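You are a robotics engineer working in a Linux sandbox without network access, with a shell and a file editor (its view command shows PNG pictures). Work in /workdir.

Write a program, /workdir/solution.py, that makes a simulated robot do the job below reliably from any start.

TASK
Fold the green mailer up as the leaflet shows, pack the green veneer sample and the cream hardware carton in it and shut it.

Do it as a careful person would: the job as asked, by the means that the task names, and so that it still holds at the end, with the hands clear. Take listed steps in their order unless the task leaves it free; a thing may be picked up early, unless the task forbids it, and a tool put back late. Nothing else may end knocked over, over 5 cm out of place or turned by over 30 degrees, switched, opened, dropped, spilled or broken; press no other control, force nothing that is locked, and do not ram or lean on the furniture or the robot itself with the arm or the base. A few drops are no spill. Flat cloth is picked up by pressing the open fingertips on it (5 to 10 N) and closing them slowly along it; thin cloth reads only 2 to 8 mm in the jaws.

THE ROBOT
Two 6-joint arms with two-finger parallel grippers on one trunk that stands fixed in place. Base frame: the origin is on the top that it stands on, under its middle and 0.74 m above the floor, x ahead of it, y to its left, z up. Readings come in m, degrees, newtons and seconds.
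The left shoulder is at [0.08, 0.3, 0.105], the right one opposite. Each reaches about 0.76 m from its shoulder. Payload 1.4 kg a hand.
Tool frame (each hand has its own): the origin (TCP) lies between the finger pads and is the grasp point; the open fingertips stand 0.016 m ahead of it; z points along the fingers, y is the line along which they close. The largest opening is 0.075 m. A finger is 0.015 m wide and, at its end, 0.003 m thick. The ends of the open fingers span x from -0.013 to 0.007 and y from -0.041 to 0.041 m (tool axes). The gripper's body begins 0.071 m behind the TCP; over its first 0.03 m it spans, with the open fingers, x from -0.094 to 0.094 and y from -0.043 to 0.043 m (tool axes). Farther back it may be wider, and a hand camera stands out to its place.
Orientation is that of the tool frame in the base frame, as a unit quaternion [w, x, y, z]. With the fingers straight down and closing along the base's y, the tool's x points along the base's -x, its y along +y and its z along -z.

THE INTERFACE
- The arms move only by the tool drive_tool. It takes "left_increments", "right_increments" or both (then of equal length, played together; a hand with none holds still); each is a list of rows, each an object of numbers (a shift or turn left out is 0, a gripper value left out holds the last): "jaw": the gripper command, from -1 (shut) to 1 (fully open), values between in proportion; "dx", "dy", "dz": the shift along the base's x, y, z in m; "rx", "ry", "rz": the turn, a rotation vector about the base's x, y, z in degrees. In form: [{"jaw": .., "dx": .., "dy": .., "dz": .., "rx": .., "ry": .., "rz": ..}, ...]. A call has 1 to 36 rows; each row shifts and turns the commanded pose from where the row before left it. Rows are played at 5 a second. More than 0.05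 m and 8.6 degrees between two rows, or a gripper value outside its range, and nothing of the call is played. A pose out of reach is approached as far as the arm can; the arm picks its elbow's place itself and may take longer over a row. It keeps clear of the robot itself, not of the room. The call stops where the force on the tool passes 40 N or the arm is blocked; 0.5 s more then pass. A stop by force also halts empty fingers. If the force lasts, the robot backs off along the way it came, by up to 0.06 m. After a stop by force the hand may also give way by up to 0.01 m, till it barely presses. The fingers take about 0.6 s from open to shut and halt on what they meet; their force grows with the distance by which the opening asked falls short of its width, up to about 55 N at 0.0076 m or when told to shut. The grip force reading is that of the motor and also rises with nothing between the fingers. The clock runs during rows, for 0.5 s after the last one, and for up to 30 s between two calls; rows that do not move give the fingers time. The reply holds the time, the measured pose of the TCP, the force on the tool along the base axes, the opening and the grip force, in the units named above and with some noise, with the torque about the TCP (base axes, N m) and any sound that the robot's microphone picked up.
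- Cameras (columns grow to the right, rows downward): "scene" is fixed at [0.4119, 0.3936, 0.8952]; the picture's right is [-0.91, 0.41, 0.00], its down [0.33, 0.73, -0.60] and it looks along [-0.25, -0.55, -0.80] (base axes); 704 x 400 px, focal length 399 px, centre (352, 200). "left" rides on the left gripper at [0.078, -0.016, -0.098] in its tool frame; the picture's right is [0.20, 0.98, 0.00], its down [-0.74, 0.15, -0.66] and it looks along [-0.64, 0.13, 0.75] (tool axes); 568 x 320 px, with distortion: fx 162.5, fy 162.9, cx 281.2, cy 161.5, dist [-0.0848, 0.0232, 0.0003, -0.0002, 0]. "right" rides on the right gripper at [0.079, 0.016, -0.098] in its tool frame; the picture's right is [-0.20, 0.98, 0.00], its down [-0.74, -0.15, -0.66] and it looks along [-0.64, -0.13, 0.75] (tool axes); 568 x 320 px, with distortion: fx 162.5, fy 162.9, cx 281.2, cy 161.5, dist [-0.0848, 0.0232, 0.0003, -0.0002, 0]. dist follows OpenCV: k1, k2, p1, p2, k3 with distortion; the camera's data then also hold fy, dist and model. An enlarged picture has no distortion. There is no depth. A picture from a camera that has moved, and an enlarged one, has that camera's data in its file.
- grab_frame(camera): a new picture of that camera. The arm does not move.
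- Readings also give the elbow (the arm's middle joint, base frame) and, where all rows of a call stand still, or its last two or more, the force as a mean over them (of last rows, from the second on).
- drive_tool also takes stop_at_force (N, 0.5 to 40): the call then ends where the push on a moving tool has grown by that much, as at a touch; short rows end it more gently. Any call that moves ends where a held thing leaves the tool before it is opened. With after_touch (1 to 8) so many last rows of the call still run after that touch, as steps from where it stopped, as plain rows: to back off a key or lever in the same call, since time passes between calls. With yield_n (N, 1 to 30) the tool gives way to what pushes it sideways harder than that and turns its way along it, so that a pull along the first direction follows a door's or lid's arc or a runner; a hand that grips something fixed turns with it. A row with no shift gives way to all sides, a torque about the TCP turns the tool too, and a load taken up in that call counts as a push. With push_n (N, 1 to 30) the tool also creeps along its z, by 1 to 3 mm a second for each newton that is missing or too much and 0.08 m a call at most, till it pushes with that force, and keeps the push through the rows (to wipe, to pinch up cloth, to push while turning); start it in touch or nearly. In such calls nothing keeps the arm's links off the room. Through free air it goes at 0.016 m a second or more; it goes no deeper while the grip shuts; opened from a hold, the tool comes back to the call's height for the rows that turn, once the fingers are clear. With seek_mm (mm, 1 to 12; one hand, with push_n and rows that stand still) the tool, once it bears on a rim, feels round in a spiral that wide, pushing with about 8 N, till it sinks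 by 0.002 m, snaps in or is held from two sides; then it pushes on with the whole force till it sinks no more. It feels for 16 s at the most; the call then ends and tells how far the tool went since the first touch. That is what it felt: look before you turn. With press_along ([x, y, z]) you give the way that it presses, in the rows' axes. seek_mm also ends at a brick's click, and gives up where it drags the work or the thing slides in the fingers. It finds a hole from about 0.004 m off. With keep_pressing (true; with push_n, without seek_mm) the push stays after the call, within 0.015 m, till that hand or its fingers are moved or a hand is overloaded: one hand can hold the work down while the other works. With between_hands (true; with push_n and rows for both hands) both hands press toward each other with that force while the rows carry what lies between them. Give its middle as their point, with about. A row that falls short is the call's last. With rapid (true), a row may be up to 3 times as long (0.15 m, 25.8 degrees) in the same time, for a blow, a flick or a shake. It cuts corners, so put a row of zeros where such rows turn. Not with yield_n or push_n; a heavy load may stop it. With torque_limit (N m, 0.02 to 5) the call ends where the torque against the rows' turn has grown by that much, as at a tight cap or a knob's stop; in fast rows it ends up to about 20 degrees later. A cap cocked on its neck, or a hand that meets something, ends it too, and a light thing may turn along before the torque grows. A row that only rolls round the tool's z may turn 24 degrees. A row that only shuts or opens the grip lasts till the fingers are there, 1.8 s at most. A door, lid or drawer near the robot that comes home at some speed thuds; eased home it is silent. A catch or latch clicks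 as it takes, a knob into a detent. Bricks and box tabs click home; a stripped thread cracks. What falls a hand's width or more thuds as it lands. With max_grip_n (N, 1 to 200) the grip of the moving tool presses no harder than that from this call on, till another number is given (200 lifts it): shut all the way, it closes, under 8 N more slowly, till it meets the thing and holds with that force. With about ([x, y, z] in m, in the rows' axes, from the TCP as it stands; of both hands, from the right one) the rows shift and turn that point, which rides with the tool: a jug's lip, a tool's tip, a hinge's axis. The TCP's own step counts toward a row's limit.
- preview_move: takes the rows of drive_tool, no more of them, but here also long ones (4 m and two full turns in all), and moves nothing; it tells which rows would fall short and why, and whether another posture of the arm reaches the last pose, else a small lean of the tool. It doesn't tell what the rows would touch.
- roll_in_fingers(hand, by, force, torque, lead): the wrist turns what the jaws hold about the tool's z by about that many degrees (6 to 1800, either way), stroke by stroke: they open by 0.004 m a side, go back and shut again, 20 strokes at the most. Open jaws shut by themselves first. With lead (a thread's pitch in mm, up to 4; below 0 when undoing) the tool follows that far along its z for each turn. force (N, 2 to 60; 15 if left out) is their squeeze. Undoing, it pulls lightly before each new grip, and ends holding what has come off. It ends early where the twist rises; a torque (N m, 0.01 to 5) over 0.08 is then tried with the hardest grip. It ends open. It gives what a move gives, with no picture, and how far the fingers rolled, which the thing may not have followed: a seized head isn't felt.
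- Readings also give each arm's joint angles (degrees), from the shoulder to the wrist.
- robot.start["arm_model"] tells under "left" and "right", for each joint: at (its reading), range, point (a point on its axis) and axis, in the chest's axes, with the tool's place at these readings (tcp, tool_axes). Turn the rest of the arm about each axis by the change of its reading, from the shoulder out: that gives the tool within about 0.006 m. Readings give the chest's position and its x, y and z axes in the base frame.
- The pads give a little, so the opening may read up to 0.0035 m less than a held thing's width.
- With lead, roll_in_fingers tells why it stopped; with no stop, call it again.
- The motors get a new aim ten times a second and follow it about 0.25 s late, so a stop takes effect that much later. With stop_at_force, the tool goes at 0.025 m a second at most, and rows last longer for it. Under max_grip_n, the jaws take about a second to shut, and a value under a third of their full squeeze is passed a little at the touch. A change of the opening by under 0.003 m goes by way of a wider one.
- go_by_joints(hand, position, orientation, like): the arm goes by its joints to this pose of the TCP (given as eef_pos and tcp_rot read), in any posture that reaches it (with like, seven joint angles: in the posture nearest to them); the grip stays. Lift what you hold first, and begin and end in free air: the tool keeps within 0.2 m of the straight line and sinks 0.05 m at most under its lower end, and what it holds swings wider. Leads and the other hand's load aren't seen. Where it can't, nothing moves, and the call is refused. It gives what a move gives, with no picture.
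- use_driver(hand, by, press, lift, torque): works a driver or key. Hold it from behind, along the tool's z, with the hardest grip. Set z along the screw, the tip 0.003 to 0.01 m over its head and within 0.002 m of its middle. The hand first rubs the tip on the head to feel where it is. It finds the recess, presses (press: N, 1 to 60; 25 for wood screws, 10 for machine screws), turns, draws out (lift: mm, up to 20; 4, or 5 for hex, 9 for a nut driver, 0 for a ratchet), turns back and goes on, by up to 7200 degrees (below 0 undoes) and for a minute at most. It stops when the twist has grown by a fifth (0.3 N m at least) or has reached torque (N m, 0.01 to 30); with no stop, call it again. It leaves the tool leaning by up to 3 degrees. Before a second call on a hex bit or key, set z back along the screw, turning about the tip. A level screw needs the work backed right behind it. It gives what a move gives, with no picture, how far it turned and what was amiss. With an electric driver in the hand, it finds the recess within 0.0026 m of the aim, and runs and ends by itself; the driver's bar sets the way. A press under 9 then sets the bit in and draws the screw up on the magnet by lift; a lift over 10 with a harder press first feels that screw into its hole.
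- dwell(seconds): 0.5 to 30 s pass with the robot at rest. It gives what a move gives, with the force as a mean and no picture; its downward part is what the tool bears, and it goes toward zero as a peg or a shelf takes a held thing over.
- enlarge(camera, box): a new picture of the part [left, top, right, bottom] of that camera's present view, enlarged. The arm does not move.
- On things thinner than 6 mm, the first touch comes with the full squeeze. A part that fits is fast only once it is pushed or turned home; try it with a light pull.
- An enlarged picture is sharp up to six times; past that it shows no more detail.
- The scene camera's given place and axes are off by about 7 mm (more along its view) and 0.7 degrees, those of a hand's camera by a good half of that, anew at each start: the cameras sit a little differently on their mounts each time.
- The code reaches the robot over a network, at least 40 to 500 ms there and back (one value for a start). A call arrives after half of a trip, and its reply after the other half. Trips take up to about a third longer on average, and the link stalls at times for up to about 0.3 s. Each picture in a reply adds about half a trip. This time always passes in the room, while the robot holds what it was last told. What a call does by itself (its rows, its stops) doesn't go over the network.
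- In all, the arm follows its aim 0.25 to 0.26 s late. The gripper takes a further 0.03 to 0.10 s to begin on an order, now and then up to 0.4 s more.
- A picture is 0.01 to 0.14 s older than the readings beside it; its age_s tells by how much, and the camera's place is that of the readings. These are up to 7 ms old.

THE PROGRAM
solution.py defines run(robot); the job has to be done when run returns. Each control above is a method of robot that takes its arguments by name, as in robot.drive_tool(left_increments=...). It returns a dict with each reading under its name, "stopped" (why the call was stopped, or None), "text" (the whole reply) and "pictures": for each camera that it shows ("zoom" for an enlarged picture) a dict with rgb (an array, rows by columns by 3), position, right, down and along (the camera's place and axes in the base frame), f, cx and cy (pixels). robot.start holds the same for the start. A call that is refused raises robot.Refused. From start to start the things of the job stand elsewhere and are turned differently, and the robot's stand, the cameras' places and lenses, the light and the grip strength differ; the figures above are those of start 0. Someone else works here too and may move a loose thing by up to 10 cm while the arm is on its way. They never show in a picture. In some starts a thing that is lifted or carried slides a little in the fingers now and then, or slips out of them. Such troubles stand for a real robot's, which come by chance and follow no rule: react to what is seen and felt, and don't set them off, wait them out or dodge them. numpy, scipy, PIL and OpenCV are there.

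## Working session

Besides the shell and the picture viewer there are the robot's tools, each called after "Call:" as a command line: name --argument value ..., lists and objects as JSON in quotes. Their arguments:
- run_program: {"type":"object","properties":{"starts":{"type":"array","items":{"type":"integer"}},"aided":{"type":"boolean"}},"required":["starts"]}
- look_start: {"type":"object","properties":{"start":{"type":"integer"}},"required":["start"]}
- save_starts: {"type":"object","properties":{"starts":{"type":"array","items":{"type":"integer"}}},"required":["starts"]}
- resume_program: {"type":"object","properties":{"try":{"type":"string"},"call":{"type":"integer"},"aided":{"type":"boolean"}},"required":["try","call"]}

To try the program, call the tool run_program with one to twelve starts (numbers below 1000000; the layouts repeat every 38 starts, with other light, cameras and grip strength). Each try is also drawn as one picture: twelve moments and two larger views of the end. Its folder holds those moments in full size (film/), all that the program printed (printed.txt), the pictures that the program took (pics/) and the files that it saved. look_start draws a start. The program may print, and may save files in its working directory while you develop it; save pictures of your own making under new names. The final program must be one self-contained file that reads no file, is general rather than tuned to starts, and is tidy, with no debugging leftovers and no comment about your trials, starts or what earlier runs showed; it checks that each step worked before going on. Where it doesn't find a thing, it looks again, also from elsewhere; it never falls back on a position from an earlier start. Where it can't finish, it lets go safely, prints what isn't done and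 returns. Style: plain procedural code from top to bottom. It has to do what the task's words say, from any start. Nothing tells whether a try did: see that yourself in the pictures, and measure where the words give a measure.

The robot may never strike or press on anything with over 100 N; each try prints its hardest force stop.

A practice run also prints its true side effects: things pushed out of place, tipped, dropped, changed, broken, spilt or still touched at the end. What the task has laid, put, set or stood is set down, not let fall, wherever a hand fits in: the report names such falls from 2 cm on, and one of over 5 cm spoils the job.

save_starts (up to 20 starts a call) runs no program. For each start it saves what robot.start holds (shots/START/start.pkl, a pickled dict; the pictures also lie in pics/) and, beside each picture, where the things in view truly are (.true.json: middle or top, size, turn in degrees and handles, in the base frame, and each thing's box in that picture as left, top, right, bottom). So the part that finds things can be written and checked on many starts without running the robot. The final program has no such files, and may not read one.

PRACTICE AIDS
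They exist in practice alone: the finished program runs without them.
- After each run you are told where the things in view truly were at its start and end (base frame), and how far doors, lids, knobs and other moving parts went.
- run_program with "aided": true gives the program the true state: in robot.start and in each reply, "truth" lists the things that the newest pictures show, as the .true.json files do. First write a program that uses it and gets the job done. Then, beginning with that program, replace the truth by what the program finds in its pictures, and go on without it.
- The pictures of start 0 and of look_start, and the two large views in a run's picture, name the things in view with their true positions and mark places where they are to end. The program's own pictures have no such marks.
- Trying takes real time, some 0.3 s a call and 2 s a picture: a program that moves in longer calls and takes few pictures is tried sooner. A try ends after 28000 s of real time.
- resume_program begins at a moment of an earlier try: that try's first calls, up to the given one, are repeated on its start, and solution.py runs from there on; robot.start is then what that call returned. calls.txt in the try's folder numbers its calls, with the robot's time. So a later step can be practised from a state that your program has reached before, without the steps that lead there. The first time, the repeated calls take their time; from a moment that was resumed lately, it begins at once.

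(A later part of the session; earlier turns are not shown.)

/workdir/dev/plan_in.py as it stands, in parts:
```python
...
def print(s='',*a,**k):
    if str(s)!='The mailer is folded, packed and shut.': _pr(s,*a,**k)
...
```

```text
truly, at the start (base frame, m): green mailer middle [0.212, -0.203, 0.002], turned 79.0 degrees; green veneer sample middle [0.037, -0.57, 0.008], turned -27.0 degrees; green mailer inside top [0.208, -0.202, 0.003], turned 79.0 degrees; cream hardware carton middle [0.19, 0.08, 0.009], turned 113.0 degrees; green mailer front wall middle [0.297, -0.22, 0.002], turned to 0.0 degrees (shut 90.0, open 0.0); green mailer left front ear middle [0.273, -0.337, 0.002], turned to -0.0 degrees (shut 90.0, open 0.0); green mailer right front ear middle [0.319, -0.102, 0.002], turned to -0.0 degrees (shut 90.0, open 0.0); green mailer left outer wall middle [0.187, -0.33, 0.002], turned to -0.0 degrees (shut 90.0, open 0.0); green mailer left wall top middle [0.181, -0.363, 0.002], turned to 0.0 degrees (shut 90.0, open 0.0); green mailer left inner wall middle [0.174, -0.396, 0.002], turned to 0.0 degrees (shut 90.0, open 0.0); green mailer right outer wall middle [0.237, -0.077, 0.002], turned to -0.0 degrees (shut 90.0, open 0.0); green mailer back wall middle [0.126, -0.187, 0.002], turned to -0.0 degrees (shut 90.0, open 0.0); green mailer left back ear middle [0.105, -0.305, 0.002], turned to 0.0 degrees (shut 90.0, open 0.0); green mailer right wall top middle [0.243, -0.043, 0.002], turned to 0.0 degrees (shut 90.0, open 0.0); green mailer right inner wall middle [0.249, -0.011, 0.002], turned to 0.0 degrees (shut 90.0, open 0.0); green mailer right back ear middle [0.151, -0.069, 0.002], turned to 0.0 degrees (shut 90.0, open 0.0)
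truly, at the end (base frame, m): green mailer middle [0.226, -0.001, 0.002], turned -110.0 degrees; green mailer right wall top middle [0.194, -0.09, 0.063], turned to 85.7 degrees (shut 90.0, open 0.0); green mailer left wall top middle [0.259, 0.089, 0.062], turned to 91.6 degrees (shut 90.0, open 0.0); green mailer right outer wall middle [0.193, -0.093, 0.032], turned to 89.6 degrees (shut 90.0, open 0.0); green mailer right inner wall middle [0.195, -0.087, 0.033], turned to 93.6 degrees (shut 90.0, open 0.0); green mailer right lid wing middle [0.198, -0.082, 0.038], turned to 91.9 degrees (shut 90.0, open 0.0); green mailer left outer wall middle [0.26, 0.092, 0.032], turned to 89.6 degrees (shut 90.0, open 0.0); green mailer left inner wall middle [0.258, 0.085, 0.032], turned to 87.8 degrees (shut 90.0, open 0.0); green mailer left lid wing middle [0.256, 0.08, 0.038], turned to 92.9 degrees (shut 90.0, open 0.0); green mailer back wall middle [0.279, -0.02, 0.032], turned to 91.1 degrees (shut 90.0, open 0.0); green mailer front wall middle [0.173, 0.019, 0.032], turned to 89.2 degrees (shut 90.0, open 0.0); green mailer lid middle [0.227, -0.001, 0.06], turned to 91.3 degrees (shut 90.0, open 0.0); green mailer tuck flap middle [0.176, 0.018, 0.031], turned to 88.3 degrees (shut 90.0, open 0.0)
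truly, parts that move: green mailer front wall turns from 90 (shut) to 0 (open) degrees: 0 at the start, 0 to 91.2 on the way, 89.2 at the end; green mailer left front ear turns from 90 (shut) to 0 (open) degrees: -0 at the start, -0 to 101.9 on the way, 89.5 at the end; green mailer right front ear turns from 90 (shut) to 0 (open) degrees: -0 at the start, -1 to 90 on the way, 89.5 at the end; green mailer left outer wall turns from 90 (shut) to 0 (open) degrees: -0 at the start, -0 to 91.6 on the way, 89.6 at the end; green mailer left wall top turns from 90 (shut) to 0 (open) degrees: 0 at the start, -0.2 to 98.4 on the way, 91.6 at the end; green mailer left inner wall turns from 90 (shut) to 0 (open) degrees: 0 at the start, -0.1 to 108.1 on the way, 87.8 at the end; green mailer right outer wall turns from 90 (shut) to 0 (open) degrees: -0 at the start, -0 to 90 on the way, 89.6 at the end; green mailer back wall turns from 90 (shut) to 0 (open) degrees: -0 at the start, -0.2 to 91.3 on the way, 91.1 at the end
Put in: the veneer sample is not in the jaws.
The mailer is folded, packed and shut.

start 333: the program ran to its end; ended at 1209 s after 482 calls; force stops 1, the hardest at 40 N; side effects: none; picture: runs/097_start333/film.png
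truly, at the start (base frame, m): green mailer middle [0.199, 0.148, 0.002], turned 116.0 degrees; green veneer sample middle [0.172, -0.171, 0.008], turned -71.0 degrees; green mailer inside top [0.195, 0.146, 0.003], turned 116.0 degrees; cream hardware carton middle [0.158, 0.495, 0.009], turned -5.0 degrees; green mailer front wall middle [0.277, 0.186, 0.002], turned to 0.0 degrees (shut 90.0, open 0.0); green mailer right front ear middle [0.224, 0.293, 0.002], turned to -0.0 degrees (shut 90.0, open 0.0); green mailer left front ear middle [0.328, 0.077, 0.002], turned to -0.0 degrees (shut 90.0, open 0.0); green mailer right outer wall middle [0.143, 0.264, 0.002], turned to -0.0 degrees (shut 90.0, open 0.0); green mailer right wall top middle [0.129, 0.295, 0.002], turned to 0.0 degrees (shut 90.0, open 0.0); green mailer right inner wall middle [0.114, 0.325, 0.002], turned to 0.0 degrees (shut 90.0, open 0.0); green mailer left inner wall middle [0.284, -0.029, 0.002], turned to 0.0 degrees (shut 90.0, open 0.0); green mailer left outer wall middle [0.255, 0.032, 0.002], turned to -0.0 degrees (shut 90.0, open 0.0); green mailer left wall top middle [0.27, 0.001, 0.002], turned to 0.0 degrees (shut 90.0, open 0.0); green mailer back wall middle [0.12, 0.11, 0.002], turned to -0.0 degrees (shut 90.0, open 0.0); green mailer right back ear middle [0.07, 0.219, 0.002], turned to 0.0 degrees (shut 90.0, open 0.0); green mailer left back ear middle [0.174, 0.003, 0.002], turned to 0.0 degrees (shut 90.0, open 0.0)
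truly, at the end (base frame, m): green mailer middle [0.227, -0.017, 0.002], turned -81.0 degrees; green veneer sample middle [0.231, -0.011, 0.011], turned -76.0 degrees; green mailer right wall top middle [0.242, -0.111, 0.062], turned to 92.2 degrees (shut 90.0, open 0.0); green mailer right outer wall middle [0.243, -0.115, 0.032], turned to 89.6 degrees (shut 90.0, open 0.0); green mailer right inner wall middle [0.242, -0.108, 0.032], turned to 87.1 degrees (shut 90.0, open 0.0); green mailer right lid wing middle [0.241, -0.102, 0.038], turned to 92.0 degrees (shut 90.0, open 0.0); green mailer left wall top middle [0.212, 0.077, 0.062], turned to 93.2 degrees (shut 90.0, open 0.0); green mailer left outer wall middle [0.211, 0.08, 0.032], turned to 89.6 degrees (shut 90.0, open 0.0); green mailer left back ear middle [0.243, 0.081, 0.03], turned to 89.5 degrees (shut 90.0, open 0.0); green mailer left inner wall middle [0.213, 0.073, 0.032], turned to 86.2 degrees (shut 90.0, open 0.0); green mailer left lid wing middle [0.214, 0.068, 0.038], turned to 92.2 degrees (shut 90.0, open 0.0); green mailer lid middle [0.227, -0.017, 0.06], turned to 91.2 degrees (shut 90.0, open 0.0); green mailer front wall middle [0.171, -0.026, 0.032], turned to 89.1 degrees (shut 90.0, open 0.0); green mailer tuck flap middle [0.174, -0.026, 0.031], turned to 88.3 degrees (shut 90.0, open 0.0)
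truly, parts that move: green mailer front wall turns from 90 (shut) to 0 (open) degrees: 0 at the start, 0 to 91.2 on the way, 89.1 at the end; green mailer right front ear turns from 90 (shut) to 0 (open) degrees: -0 at the start, -0.2 to 102.2 on the way, 89.5 at the end; green mailer left front ear turns from 90 (shut) to 0 (open) degrees: -0 at the start, -0.5 to 89.5 on the way, 89.5 at the end; green mailer right outer wall turns from 90 (shut) to 0 (open) degrees: -0 at the start, -0 to 92.1 on the way, 89.6 at the end; green mailer right wall top turns from 90 (shut) to 0 (open) degrees: 0 at the start, -0.1 to 97.9 on the way, 92.2 at the end; green mailer right inner wall turns from 90 (shut) to 0 (open) degrees: 0 at the start, -0.1 to 106.4 on the way, 87.1 at the end; green mailer left inner wall turns from 90 (shut) to 0 (open) degrees: 0 at the start, 0 to 107.8 on the way, 86.2 at the end; green mailer left outer wall turns from 90 (shut) to 0 (open) degrees: -0 at the start, -0 to 89.9 on the way, 89.6 at the end
Raise front wall: a move was cut short.
The mailer is folded, packed and shut.
```

```bash
cd /workdir; md5sum solution.py; ls runs/097_start329 runs/097_start329/film; grep -il "leant\|thud" runs/097_*/*.txt; tail -32 runs/097_start329/calls.txt | tr '\n' ';'; ls runs/097_start329/pics | grep -v json | tail -12 | tr '\n' ' '; python3 - <<'E'
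import glob,cv2,numpy as np
rows=[]
for s in range(324,334):
    f=cv2.imread(f'runs/097_start{s}/film.png')
    fs=sorted(glob.glob(f'runs/097_start{s}/film/*.png')+glob.glob(f'runs/097_start{s}/film/*.jpg'))
    im=cv2.resize(f[618:980,:640],(480,272)); cv2.putText(im,str(s),(5,22),0,.8,(0,0,255),2); rows.append(im)
rows+=[0*rows[0]]*2
cv2.imwrite('tmp/a.png',np.vstack([np.hstack(rows[i:i+4]) for i in (0,4,8)]))
rows=[]
for s in (324,325,326,327,330,332,333):
    P=[p for p in sorted(glob.glob(f'runs/097_start{s}/pics/*')) if not p.endswith('json') and ('left' in p or 'right' in p)]
    ims=[cv2.resize(cv2.imread(p),(300,169)) for p in P[-6:]]
    if ims: cv2.putText(ims[0],str(s),(5,22),0,.8,(0,0,255),2); rows.append(np.hstack(ims))
    print(s,len(P),P[-1:] )
if rows: cv2.imwrite('tmp/b.png',np.vstack(rows))
E
```

```text
bb2475f59a737bbe639cb4bfeb6fcfea  solution.py
runs/097_start329:
calls.txt
film
film.png
pics
printed.txt
solution.py

runs/097_start329/film:
00_0s.png
01_31s.png
02_85s.png
03_139s.png
04_232s.png
05_336s.png
06_523s.png
07_727s.png
08_905s.png
09_1059s.png
10_1313s.png
11_1496s.png
541 1400.6 s enlarge;542 1404.2 s drive_tool;543 1407.5 s drive_tool;544 1412.1 s drive_tool;545 1413.7 s drive_tool;546 1421.7 s drive_tool;547 1429.7 s drive_tool;548 1437.7 s drive_tool;549 1440.7 s drive_tool;550 1442.2 s drive_tool;551 1444.5 s drive_tool;552 1444.8 s grab_frame;553 1445.2 s enlarge;554 1450.5 s drive_tool;555 1452.1 s drive_tool;556 1453.1 s drive_tool;557 1457.5 s drive_tool;558 1459.2 s drive_tool;559 1467.2 s drive_tool;560 1474.0 s drive_tool;561 1475.5 s drive_tool;562 1479.2 s drive_tool;563 1479.5 s grab_frame;564 1479.9 s enlarge;565 1485.1 s drive_tool;566 1486.1 s go_by_joints;567 1487.1 s go_by_joints;568 1488.1 s go_by_joints;569 1489.2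 s go_by_joints;570 1490.3 s go_by_joints;571 1491.3 s go_by_joints;572 1496.3 s drive_tool;583_right.png 584_zoom.png 588_right.png 589_zoom.png 592_right.png 593_zoom.png 599_right.png 600_zoom.png 611_right.png 612_zoom.png 623_right.png 624_zoom.png 324 99 ['runs/097_start324/pics/586_right.png']
325 83 ['runs/097_start325/pics/479_left.png']
326 83 ['runs/097_start326/pics/516_left.png']
327 86 ['runs/097_start327/pics/495_left.png']
330 89 ['runs/097_start330/pics/520_left.png']
332 92 ['runs/097_start332/pics/531_left.png']
333 89 ['runs/097_start333/pics/533_right.png']
```

View /workdir/tmp/a.png

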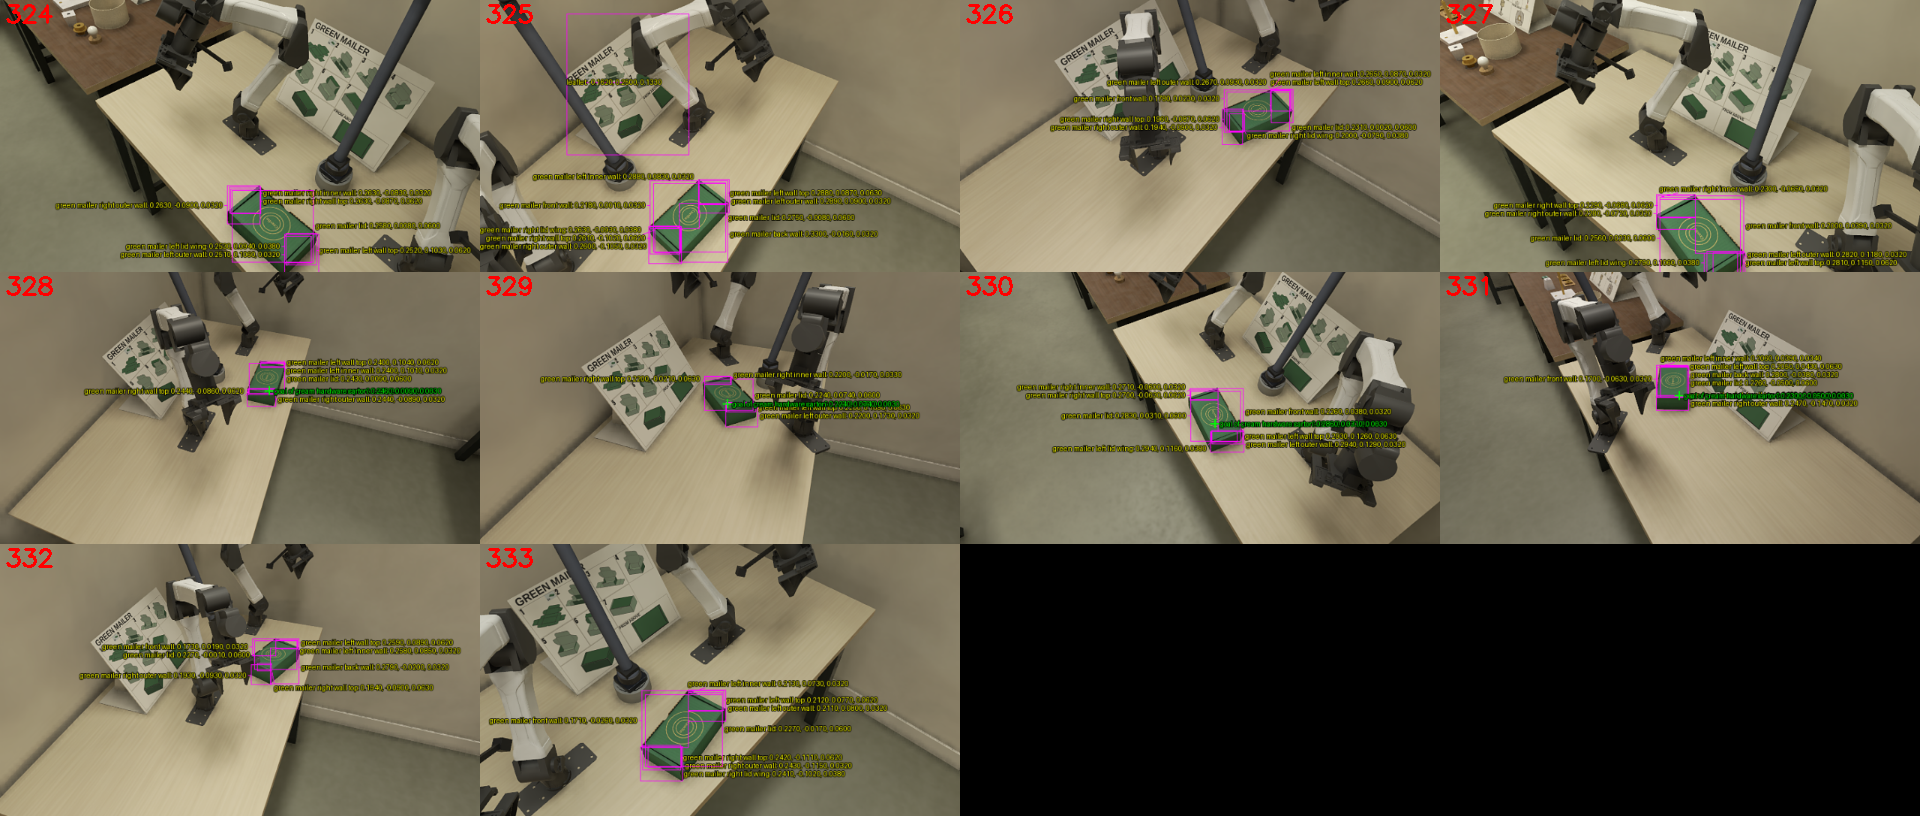

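View /workdir/tmp/b.png

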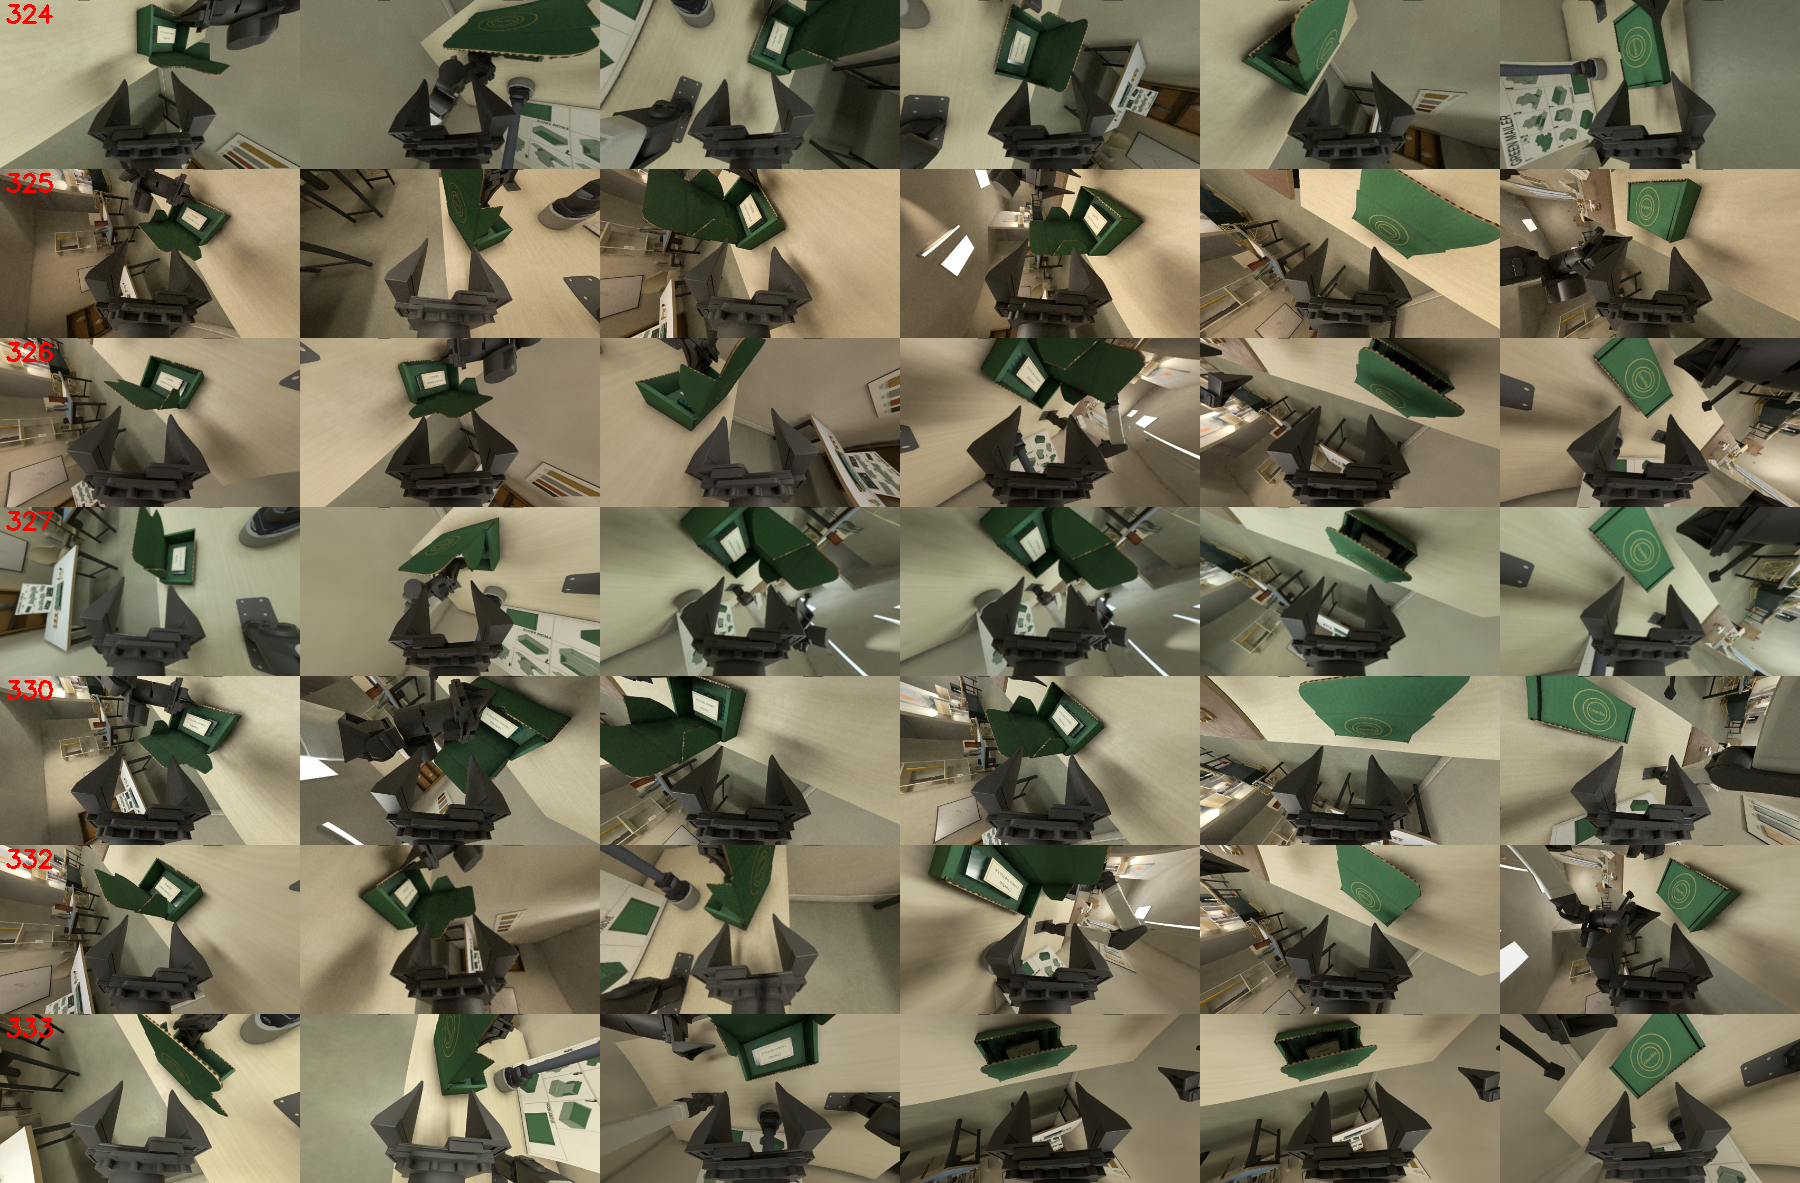

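View /workdir/runs/097_start329/film.png

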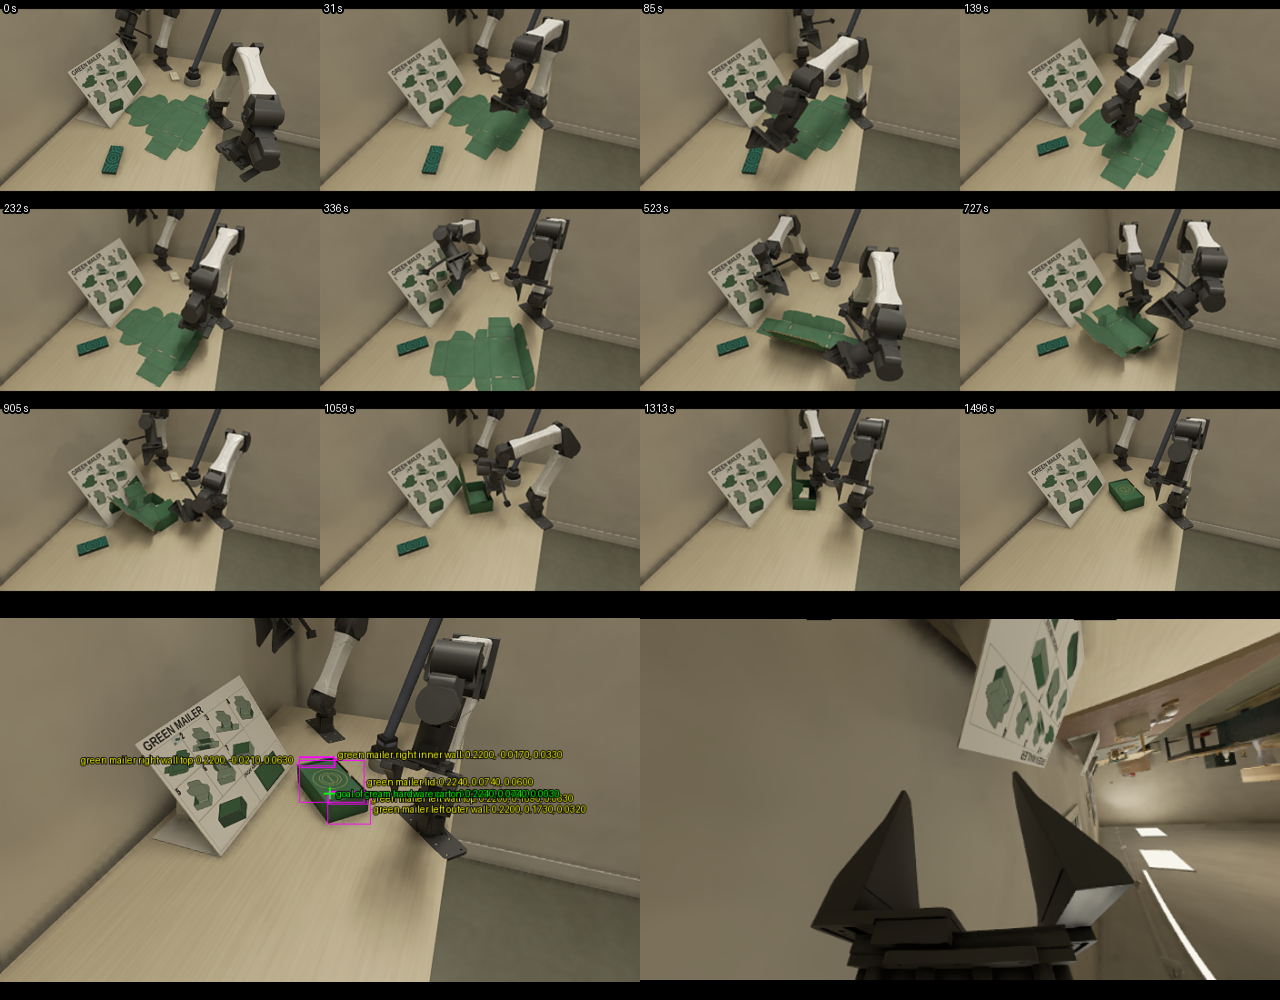

